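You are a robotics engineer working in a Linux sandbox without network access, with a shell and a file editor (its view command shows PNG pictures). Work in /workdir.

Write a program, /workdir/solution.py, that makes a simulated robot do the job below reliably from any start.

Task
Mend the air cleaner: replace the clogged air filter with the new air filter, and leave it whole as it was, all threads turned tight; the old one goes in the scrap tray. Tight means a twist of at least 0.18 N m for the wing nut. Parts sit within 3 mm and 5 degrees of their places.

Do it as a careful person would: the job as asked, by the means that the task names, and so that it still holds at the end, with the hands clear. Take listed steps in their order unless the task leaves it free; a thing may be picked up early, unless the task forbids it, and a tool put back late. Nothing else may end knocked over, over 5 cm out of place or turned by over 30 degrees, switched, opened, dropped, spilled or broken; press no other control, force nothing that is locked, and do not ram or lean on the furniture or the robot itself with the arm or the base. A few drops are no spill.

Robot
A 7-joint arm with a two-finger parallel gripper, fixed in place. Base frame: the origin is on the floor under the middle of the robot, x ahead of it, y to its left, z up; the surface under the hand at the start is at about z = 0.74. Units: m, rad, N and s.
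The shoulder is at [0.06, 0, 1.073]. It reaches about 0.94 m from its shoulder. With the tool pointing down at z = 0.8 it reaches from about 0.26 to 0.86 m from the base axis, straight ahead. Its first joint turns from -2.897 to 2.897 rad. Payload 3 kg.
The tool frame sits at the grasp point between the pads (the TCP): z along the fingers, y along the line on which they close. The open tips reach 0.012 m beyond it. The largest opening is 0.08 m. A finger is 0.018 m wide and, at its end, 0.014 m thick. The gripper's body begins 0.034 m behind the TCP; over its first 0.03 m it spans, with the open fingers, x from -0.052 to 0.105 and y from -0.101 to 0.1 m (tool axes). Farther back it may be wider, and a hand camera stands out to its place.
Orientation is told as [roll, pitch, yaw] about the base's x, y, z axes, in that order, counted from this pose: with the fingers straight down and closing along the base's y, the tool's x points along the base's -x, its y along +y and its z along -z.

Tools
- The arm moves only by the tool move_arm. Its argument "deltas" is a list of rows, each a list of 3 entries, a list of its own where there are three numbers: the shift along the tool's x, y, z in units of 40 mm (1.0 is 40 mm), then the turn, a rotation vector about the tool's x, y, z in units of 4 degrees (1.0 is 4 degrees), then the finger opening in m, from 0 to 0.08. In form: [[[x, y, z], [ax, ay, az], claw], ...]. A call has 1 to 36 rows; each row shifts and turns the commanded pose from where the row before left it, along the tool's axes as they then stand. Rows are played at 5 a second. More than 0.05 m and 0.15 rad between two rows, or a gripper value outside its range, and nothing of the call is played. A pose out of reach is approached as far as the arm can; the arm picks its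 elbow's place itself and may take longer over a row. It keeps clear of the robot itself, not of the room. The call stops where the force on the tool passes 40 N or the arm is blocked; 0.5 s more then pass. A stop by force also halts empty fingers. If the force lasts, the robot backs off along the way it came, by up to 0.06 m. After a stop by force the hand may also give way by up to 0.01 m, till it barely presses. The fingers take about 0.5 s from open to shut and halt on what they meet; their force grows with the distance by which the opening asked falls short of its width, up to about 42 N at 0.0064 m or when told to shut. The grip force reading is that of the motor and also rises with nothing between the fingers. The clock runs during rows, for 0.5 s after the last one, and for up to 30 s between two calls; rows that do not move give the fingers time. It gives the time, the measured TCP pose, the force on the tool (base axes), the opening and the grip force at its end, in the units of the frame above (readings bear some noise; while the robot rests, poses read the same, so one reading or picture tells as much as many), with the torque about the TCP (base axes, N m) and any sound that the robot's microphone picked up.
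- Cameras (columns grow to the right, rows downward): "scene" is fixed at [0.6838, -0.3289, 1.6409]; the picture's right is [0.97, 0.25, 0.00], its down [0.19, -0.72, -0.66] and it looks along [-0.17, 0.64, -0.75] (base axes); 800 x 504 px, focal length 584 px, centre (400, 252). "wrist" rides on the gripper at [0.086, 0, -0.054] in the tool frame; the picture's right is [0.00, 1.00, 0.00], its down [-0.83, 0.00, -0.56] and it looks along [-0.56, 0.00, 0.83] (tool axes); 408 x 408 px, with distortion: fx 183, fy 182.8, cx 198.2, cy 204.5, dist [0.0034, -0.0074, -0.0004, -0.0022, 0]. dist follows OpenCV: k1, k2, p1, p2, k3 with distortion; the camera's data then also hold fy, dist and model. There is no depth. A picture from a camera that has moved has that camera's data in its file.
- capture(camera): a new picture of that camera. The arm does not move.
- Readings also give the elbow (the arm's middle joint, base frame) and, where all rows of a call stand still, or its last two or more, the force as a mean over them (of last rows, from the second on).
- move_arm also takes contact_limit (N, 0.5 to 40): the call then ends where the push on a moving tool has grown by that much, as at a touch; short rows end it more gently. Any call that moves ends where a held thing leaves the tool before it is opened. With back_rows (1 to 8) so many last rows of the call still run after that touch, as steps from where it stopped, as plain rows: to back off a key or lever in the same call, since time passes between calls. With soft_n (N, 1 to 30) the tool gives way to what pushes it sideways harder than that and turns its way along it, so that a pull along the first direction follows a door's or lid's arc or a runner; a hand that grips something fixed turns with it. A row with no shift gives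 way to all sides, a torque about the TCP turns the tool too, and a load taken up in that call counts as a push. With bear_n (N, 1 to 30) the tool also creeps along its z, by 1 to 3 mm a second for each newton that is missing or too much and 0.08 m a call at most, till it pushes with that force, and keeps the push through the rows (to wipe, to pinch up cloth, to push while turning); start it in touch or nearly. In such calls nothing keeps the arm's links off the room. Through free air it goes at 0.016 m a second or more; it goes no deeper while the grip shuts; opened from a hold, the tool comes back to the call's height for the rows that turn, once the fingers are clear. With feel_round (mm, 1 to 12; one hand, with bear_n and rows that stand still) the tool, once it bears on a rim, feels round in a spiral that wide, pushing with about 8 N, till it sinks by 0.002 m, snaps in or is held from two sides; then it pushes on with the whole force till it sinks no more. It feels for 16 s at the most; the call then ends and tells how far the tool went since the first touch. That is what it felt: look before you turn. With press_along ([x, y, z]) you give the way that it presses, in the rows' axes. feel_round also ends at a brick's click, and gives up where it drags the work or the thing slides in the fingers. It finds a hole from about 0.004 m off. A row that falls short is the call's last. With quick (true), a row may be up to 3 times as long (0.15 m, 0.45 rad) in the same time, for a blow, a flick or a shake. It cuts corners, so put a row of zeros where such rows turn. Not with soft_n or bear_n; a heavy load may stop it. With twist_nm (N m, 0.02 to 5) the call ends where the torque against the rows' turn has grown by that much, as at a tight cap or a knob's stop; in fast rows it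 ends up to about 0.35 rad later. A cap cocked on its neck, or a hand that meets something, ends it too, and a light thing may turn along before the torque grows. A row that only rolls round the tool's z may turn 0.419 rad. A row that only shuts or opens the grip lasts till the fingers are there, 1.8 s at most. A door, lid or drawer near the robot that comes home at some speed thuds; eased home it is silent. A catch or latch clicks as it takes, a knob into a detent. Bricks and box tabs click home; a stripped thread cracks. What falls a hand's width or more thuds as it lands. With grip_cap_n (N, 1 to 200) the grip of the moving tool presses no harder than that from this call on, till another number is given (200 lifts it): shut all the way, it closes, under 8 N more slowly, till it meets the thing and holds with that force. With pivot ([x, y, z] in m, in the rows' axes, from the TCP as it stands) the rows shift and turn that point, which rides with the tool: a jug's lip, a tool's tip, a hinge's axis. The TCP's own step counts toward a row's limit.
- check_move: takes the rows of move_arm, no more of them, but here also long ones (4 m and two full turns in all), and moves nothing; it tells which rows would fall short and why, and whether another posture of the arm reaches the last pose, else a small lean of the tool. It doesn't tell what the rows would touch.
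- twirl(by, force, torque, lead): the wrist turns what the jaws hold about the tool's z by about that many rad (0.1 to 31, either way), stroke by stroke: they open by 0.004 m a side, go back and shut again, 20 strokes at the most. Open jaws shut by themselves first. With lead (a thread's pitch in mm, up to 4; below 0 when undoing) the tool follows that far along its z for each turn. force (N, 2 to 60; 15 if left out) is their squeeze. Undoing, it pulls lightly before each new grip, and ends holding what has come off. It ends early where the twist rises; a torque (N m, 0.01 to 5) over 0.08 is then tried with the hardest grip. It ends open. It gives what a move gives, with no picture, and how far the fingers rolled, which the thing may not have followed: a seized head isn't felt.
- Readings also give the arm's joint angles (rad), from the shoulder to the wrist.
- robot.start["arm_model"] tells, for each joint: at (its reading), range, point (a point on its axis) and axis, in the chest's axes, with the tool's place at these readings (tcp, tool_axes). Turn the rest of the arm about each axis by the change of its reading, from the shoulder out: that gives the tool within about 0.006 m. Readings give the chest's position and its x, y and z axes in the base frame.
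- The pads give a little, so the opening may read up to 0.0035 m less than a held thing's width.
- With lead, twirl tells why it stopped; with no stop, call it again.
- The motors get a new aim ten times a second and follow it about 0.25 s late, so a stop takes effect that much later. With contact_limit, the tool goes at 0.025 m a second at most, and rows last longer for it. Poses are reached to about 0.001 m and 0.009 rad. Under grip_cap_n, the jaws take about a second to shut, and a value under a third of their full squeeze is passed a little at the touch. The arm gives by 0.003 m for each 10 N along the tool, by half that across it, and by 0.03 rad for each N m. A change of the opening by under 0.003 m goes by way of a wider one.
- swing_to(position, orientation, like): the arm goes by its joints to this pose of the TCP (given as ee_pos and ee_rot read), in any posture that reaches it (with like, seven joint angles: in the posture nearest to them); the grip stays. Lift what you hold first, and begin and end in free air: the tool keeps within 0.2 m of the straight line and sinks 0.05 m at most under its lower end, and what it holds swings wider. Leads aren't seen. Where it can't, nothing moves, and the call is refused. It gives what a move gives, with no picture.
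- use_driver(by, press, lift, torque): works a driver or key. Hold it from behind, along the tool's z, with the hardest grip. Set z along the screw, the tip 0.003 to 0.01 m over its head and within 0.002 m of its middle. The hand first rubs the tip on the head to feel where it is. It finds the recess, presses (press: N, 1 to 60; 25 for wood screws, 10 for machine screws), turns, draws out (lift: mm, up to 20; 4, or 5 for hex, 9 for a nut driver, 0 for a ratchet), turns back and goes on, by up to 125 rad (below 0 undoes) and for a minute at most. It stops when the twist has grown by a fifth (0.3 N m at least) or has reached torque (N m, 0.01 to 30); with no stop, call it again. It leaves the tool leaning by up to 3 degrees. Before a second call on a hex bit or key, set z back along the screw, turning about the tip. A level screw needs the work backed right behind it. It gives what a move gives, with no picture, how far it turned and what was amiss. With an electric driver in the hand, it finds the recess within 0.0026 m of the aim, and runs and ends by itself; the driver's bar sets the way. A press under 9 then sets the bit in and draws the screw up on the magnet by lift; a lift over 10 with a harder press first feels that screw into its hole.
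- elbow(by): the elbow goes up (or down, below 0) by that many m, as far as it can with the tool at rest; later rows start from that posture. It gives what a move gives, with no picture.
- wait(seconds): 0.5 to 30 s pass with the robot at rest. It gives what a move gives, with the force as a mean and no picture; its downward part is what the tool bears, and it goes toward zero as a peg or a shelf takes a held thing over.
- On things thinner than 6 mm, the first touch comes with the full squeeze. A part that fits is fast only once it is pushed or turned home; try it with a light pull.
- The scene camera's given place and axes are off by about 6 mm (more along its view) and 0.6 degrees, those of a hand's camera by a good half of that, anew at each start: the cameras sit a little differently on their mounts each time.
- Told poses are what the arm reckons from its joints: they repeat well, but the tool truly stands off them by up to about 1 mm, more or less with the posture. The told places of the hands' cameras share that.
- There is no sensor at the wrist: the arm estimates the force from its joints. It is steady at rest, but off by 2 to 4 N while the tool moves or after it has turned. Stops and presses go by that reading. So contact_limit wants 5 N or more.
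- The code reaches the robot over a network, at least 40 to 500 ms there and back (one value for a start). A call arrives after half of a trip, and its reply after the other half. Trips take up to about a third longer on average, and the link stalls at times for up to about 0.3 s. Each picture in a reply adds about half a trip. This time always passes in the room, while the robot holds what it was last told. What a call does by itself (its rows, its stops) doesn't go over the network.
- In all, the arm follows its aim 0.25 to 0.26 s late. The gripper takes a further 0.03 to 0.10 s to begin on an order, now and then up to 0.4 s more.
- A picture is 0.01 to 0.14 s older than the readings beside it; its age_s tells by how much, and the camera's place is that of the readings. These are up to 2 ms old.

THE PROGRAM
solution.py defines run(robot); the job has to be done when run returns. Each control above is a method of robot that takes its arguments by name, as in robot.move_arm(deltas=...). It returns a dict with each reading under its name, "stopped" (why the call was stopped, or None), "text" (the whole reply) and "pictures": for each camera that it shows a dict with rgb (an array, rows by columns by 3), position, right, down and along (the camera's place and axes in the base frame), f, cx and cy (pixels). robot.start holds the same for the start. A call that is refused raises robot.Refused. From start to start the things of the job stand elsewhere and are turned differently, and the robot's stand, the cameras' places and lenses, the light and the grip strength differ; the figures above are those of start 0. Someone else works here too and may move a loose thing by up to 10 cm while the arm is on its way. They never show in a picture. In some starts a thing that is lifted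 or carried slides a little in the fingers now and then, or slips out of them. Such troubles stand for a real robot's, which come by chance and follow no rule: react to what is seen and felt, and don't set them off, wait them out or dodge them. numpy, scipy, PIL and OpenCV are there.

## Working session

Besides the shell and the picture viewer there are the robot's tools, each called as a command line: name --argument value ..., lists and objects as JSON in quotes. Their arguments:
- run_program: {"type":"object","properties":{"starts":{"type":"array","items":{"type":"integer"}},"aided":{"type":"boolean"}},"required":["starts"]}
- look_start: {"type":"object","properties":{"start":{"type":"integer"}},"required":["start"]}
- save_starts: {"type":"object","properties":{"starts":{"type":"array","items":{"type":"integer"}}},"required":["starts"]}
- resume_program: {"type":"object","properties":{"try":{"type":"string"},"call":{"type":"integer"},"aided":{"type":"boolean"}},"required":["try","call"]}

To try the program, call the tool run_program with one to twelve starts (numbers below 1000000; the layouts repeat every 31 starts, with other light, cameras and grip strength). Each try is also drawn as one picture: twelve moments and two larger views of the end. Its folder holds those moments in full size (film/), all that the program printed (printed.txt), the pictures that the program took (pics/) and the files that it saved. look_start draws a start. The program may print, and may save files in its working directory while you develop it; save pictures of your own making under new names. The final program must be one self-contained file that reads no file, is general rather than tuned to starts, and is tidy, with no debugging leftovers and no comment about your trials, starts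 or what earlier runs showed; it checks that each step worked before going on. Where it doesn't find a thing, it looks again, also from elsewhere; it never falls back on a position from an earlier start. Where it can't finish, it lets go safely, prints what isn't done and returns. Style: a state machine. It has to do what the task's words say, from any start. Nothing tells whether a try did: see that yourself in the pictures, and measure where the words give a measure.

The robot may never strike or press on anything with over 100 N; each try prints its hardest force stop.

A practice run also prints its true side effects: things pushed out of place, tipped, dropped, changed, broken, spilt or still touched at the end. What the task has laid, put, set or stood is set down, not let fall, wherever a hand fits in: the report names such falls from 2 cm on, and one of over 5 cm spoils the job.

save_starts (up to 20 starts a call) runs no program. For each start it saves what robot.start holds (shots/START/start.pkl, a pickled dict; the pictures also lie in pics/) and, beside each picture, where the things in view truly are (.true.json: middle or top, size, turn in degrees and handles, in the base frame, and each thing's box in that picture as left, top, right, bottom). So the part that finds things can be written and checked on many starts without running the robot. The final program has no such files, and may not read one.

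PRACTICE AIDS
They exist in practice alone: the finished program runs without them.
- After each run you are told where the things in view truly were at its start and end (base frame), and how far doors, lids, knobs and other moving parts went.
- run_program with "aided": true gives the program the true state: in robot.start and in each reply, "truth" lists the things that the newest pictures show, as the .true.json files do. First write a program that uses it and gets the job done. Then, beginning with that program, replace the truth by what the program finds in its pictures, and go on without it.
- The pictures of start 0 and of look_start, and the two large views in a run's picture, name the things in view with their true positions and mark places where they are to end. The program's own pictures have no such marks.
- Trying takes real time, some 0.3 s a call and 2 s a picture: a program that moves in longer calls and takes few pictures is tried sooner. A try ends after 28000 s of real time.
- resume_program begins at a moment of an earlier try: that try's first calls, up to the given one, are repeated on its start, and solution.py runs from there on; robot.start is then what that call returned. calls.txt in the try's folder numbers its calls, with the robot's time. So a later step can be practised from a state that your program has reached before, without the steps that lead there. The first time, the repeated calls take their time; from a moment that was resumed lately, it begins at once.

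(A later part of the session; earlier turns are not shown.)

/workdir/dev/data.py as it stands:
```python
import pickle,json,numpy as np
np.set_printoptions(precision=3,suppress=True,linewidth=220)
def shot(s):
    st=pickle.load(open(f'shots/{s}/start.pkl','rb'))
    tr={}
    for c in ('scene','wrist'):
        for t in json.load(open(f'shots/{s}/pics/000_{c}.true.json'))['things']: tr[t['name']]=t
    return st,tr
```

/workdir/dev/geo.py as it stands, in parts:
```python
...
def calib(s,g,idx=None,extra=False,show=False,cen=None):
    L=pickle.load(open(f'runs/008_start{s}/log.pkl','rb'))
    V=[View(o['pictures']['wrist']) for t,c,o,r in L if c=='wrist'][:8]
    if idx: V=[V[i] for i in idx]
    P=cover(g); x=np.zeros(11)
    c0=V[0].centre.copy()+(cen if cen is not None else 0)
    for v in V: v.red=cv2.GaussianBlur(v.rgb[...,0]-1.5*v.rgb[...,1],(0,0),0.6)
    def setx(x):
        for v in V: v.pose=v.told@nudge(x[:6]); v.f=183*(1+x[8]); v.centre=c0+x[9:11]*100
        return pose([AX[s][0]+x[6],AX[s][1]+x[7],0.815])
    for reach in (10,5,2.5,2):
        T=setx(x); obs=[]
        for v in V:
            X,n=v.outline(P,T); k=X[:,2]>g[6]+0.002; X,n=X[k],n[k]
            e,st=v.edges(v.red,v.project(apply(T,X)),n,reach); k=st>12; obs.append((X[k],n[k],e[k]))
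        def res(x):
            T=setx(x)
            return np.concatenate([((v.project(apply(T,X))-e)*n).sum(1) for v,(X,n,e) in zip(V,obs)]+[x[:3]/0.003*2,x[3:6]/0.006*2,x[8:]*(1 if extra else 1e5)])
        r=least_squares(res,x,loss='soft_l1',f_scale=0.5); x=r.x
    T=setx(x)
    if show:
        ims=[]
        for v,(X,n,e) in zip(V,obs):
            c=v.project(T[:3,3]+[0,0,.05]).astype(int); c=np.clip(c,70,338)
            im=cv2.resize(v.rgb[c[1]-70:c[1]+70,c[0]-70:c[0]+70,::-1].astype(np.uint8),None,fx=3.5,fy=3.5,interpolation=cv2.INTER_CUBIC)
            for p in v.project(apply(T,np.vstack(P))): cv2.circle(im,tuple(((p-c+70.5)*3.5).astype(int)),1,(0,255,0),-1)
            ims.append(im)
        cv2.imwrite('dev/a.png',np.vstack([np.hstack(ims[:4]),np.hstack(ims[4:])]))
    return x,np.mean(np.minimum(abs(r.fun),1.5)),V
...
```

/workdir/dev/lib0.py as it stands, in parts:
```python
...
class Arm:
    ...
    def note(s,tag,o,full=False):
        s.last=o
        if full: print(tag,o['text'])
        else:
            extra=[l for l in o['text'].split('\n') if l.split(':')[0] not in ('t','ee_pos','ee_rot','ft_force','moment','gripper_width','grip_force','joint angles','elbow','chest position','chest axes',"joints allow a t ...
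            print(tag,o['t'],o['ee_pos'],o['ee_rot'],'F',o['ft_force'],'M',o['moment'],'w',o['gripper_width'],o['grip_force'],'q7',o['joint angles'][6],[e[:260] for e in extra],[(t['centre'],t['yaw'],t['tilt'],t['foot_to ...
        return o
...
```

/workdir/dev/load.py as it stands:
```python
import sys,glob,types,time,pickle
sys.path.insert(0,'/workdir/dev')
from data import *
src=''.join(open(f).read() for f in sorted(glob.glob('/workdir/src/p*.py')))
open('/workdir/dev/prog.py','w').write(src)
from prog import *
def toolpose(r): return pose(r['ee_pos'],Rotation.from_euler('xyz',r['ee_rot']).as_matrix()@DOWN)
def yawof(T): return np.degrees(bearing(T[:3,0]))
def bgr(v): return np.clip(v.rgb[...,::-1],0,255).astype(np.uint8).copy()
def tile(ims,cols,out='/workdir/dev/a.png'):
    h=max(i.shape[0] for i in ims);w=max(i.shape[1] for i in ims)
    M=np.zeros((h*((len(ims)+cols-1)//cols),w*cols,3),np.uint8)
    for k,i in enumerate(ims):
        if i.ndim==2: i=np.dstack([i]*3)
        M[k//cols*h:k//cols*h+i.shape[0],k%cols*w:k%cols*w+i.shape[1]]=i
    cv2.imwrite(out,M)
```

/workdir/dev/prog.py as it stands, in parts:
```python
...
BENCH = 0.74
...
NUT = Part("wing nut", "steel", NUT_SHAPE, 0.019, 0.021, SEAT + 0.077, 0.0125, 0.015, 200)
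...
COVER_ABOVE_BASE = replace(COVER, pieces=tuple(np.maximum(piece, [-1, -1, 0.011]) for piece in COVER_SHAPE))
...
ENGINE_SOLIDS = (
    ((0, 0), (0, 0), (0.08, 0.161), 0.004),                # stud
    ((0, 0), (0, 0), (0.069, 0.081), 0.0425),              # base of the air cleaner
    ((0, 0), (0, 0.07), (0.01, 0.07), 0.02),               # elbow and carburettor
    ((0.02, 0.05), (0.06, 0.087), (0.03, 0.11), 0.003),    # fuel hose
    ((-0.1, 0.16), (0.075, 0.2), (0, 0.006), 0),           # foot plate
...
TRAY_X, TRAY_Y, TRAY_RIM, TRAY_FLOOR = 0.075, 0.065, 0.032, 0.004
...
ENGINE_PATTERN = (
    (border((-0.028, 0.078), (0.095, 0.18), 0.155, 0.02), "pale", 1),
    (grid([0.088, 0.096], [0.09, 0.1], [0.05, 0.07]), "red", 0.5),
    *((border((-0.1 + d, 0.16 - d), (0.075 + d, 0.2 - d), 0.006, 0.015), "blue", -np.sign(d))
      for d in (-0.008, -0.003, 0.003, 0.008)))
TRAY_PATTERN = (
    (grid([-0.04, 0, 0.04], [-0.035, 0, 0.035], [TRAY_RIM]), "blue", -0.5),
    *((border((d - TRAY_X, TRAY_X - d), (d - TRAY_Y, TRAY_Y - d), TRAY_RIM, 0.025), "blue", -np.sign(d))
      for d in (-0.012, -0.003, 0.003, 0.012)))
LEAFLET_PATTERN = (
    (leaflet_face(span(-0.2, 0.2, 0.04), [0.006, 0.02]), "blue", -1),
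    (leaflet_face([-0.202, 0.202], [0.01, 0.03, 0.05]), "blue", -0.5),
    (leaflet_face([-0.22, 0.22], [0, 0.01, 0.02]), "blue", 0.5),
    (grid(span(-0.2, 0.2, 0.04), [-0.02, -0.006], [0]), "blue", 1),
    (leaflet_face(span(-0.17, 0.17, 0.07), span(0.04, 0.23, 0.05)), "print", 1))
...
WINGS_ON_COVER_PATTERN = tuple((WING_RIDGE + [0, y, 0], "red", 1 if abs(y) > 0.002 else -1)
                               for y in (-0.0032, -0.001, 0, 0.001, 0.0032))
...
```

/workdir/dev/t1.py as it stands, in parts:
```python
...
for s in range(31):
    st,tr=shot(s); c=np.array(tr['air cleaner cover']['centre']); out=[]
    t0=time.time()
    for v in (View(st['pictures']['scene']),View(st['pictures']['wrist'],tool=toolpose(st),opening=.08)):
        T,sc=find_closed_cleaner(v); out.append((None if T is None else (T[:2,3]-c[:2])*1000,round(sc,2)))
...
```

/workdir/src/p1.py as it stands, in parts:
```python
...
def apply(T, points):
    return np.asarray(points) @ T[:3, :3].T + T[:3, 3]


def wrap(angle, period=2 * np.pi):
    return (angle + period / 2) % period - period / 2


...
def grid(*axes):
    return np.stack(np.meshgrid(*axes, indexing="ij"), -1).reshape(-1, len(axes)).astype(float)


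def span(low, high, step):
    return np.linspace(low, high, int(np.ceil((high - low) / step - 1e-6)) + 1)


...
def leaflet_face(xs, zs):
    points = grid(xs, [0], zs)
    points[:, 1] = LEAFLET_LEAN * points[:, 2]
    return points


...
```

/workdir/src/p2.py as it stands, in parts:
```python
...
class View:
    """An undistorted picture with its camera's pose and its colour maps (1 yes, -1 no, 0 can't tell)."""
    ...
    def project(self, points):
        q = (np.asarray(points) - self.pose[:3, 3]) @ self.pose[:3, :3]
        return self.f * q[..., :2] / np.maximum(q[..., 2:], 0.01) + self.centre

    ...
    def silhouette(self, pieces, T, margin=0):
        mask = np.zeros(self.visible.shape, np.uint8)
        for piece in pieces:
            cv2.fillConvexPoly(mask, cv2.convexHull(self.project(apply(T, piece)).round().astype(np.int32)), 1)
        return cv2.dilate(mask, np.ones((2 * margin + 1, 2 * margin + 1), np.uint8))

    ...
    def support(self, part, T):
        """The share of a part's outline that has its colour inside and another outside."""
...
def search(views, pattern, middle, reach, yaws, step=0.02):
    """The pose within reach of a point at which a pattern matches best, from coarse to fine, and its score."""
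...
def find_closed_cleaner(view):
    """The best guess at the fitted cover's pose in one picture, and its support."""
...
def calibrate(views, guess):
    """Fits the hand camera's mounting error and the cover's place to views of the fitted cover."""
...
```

```bash
cd /workdir && cat > dev/t2.py <<'E'
from load import *
ims=[]
def maps(v):
    o=np.zeros(v.rgb.shape,np.uint8)+90
    for n,c in (('blue',(200,120,40)),('pale',(220,220,220)),('brown',(20,60,20)),('red',(0,0,255)),('orange',(0,200,255))): o[v.colours[n]>0]=c
    o[v.visible==0]//=3
    return o
for s in (3,5,7,9,10,23):
    st,tr=shot(s); c=np.array(tr['air cleaner cover']['centre'])
    L=pickle.load(open(f'runs/008_start{s}/log.pkl','rb'))
    V=[View(o['pictures']['wrist'],tool=toolpose(r),opening=r['gripper_width']) for t,k,o,r in L if k=='wrist']
    S=View(L[1][2]['pictures']['scene'])
    t0=time.time()
    T,sc=find_closed_cleaner(V[0])
    use=[V[i] for i in (0,2,3,5)]
    mount,T=calibrate(use,T)
    for v in V: v.pose=v.told@mount
    print(s,sc,(T[:2,3]-c[:2])*1000,mount[:3,3]*1000,[round(v.support(COVER_ABOVE_BASE,T),2) for v in V],time.time()-t0)
    E,e=search(V[:1],ENGINE_PATTERN,(*T[:2,3],BENCH),0,span(-np.pi,np.pi,0.05))
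    W,w=search([V[2]],WINGS_ON_COVER_PATTERN,(*T[:2,3],NUT.seat),0,span(0,np.pi,0.05))
    print('  engine',yawof(E),e,'wings',yawof(W),w)
    v=V[0]; im=bgr(v)
    for u in (v,S): u.visible*=1-u.silhouette([grid(np.add(x,(-r,r)),np.add(y,(-r,r)),z) for x,y,z,r in ENGINE_SOLIDS],E,2)
    t0=time.time()
    Tr,t=search([v],TRAY_PATTERN,E[:3,3],0.45,span(0,np.pi,0.27)[1:])
    print('  tray',(Tr[:2,3]-tr['scrap']['top'][:2])*1000,wrap(yawof(Tr)-tr['scrap']['yaw'],180),t,time.time()-t0);t0=time.time()
    Lf,l=search([v,S],LEAFLET_PATTERN,E[:3,3],0.6,np.radians(yawof(E))+span(-1,1,0.1),0.03)
    print('  leaf',apply(inv(E),Lf[:3,3]),yawof(Lf)-yawof(E),l,time.time()-t0)
    cv2.polylines(im,[v.project(apply(Tr,grid([-TRAY_X,TRAY_X],[-TRAY_Y,TRAY_Y],[TRAY_RIM])[[0,1,3,2]])).round().astype(np.int32),v.project(apply(Lf,leaflet_face([-.21,.21],[0,.265])[[0,1,3,2]])).round().astype(np.int32)],True,(0,255,0))
    sm=bgr(S); cv2.polylines(sm,[S.project(apply(Lf,leaflet_face([-.21,.21],[0,.265])[[0,1,3,2]])).round().astype(np.int32)],True,(0,255,0))
    if s in(5,7,10,23): ims+=[im,maps(v),sm[:408,150:558]]
tile(ims,3)
E
OMP_NUM_THREADS=1 python dev/t2.py
```

```text
3 0.6666666666666666 [ 0.55  -0.814] [ 0.328  0.526 -3.254] [np.float64(0.76), np.float64(0.88), np.float64(1.0), np.float64(0.49), np.float64(0.96), np.float64(0.83), np.float64(0.97), np.float64(0.61), np.float64(0.49), np.float64(0.52), np.float64(0.69)] 0.0788118839263916
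  engine 0.9523809523809563 0.526249191977761 wings -2.380952380952381 0.7782327
  tray [0.55  1.436] 0.4375 0.8125506507025825 0.21953392028808594
  leaf [-0.217  0.261  0.   ] 15.398240744140882 0.64779353 0.35175371170043945
5 0.8076923076923077 [0.115 1.183] [-3.566 -4.864 -0.407] [np.float64(0.83), np.float64(0.87), np.float64(1.0), np.float64(0.59), np.float64(0.96), np.float64(0.86), np.float64(0.97), np.float64(0.6), np.float64(0.5), np.float64(0.68), np.float64(0.78)] 0.07857728004455566
  engine 1.047619047619052 0.5071791735562411 wings 177.702380952381 0.6720034
  tray [0.115 5.85 ] 0.4375 0.6698458459642198 0.18013930320739746
  leaf [-0.34   0.254  0.   ] -8.952465548919111 0.6666262 0.3699157238006592
7 0.6623376623376623 [-0.238 -1.303] [ 0.05  -2.123 -5.906] [np.float64(0.91), np.float64(0.91), np.float64(0.99), np.float64(0.61), np.float64(0.91), np.float64(0.83), np.float64(0.95), np.float64(0.56), np.float64(0.62), np.float64(0.73), np.float64(0.65)] 0.1060636043548584
  engine -43.8095238095238 0.5026571533896707 wings 133.23809523809527 0.7560063
  tray [1.429 0.697] 0.9375 0.7941297425164117 0.18384051322937012
  leaf [-0.267  0.281  0.   ] 7.99753589036775 0.6276685 0.3339381217956543
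9 0.41025641025641024 [-1.132  0.618] [-3.064 -2.061  9.416] [np.float64(1.0), np.float64(0.94), np.float64(1.0), np.float64(0.66), np.float64(0.98), np.float64(0.78), np.float64(0.97), np.float64(0.59), np.float64(0.41), np.float64(0.56), np.float64(0.67)] 0.09147167205810547
  engine 0.3809523809523825 0.5251620032570579 wings -179.702380952381 0.99544275
  tray [-2.382  0.201] 0.0 0.8704891204833984 0.18119382858276367
  leaf [-0.318  0.255  0.   ] 21.6052835247248 0.68724394 0.3870377540588379
10 0.7948717948717948 [-0.375  0.011] [ 1.379 -1.564 -3.006] [np.float64(0.82), np.float64(0.89), np.float64(1.0), np.float64(0.74), np.float64(0.97), np.float64(0.72), np.float64(0.97), np.float64(0.52), np.float64(0.59), np.float64(0.6), np.float64(0.61)] 0.07056212425231934
  engine -88.09523809523809 0.5087660876187411 wings 89.4047619047619 0.6713466
  tray [3.375 1.261] 0.4375 0.8688972261216905 0.17338180541992188
  leaf [-0.342  0.16   0.   ] -15.278874536821931 0.74788475 0.3262600898742676
23 0.922077922077922 [-0.911  0.139] [-2.46  -5.14   0.445] [np.float64(0.97), np.float64(0.9), np.float64(0.99), np.float64(0.55), np.float64(0.9), np.float64(0.81), np.float64(0.95), np.float64(0.62), np.float64(0.28), np.float64(0.42), np.float64(0.64)] 0.07616019248962402
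  engine -134.10714285714283 0.437768199227073 wings 45.53571428571429 0.96247196
  tray [ 1.256 -0.361] -0.06250000000001421 0.6605490578545464 0.15798258781433105
  leaf [-0.334  0.178  0.   ] -18.859860756389622 0.81930226 0.3472573757171631
```

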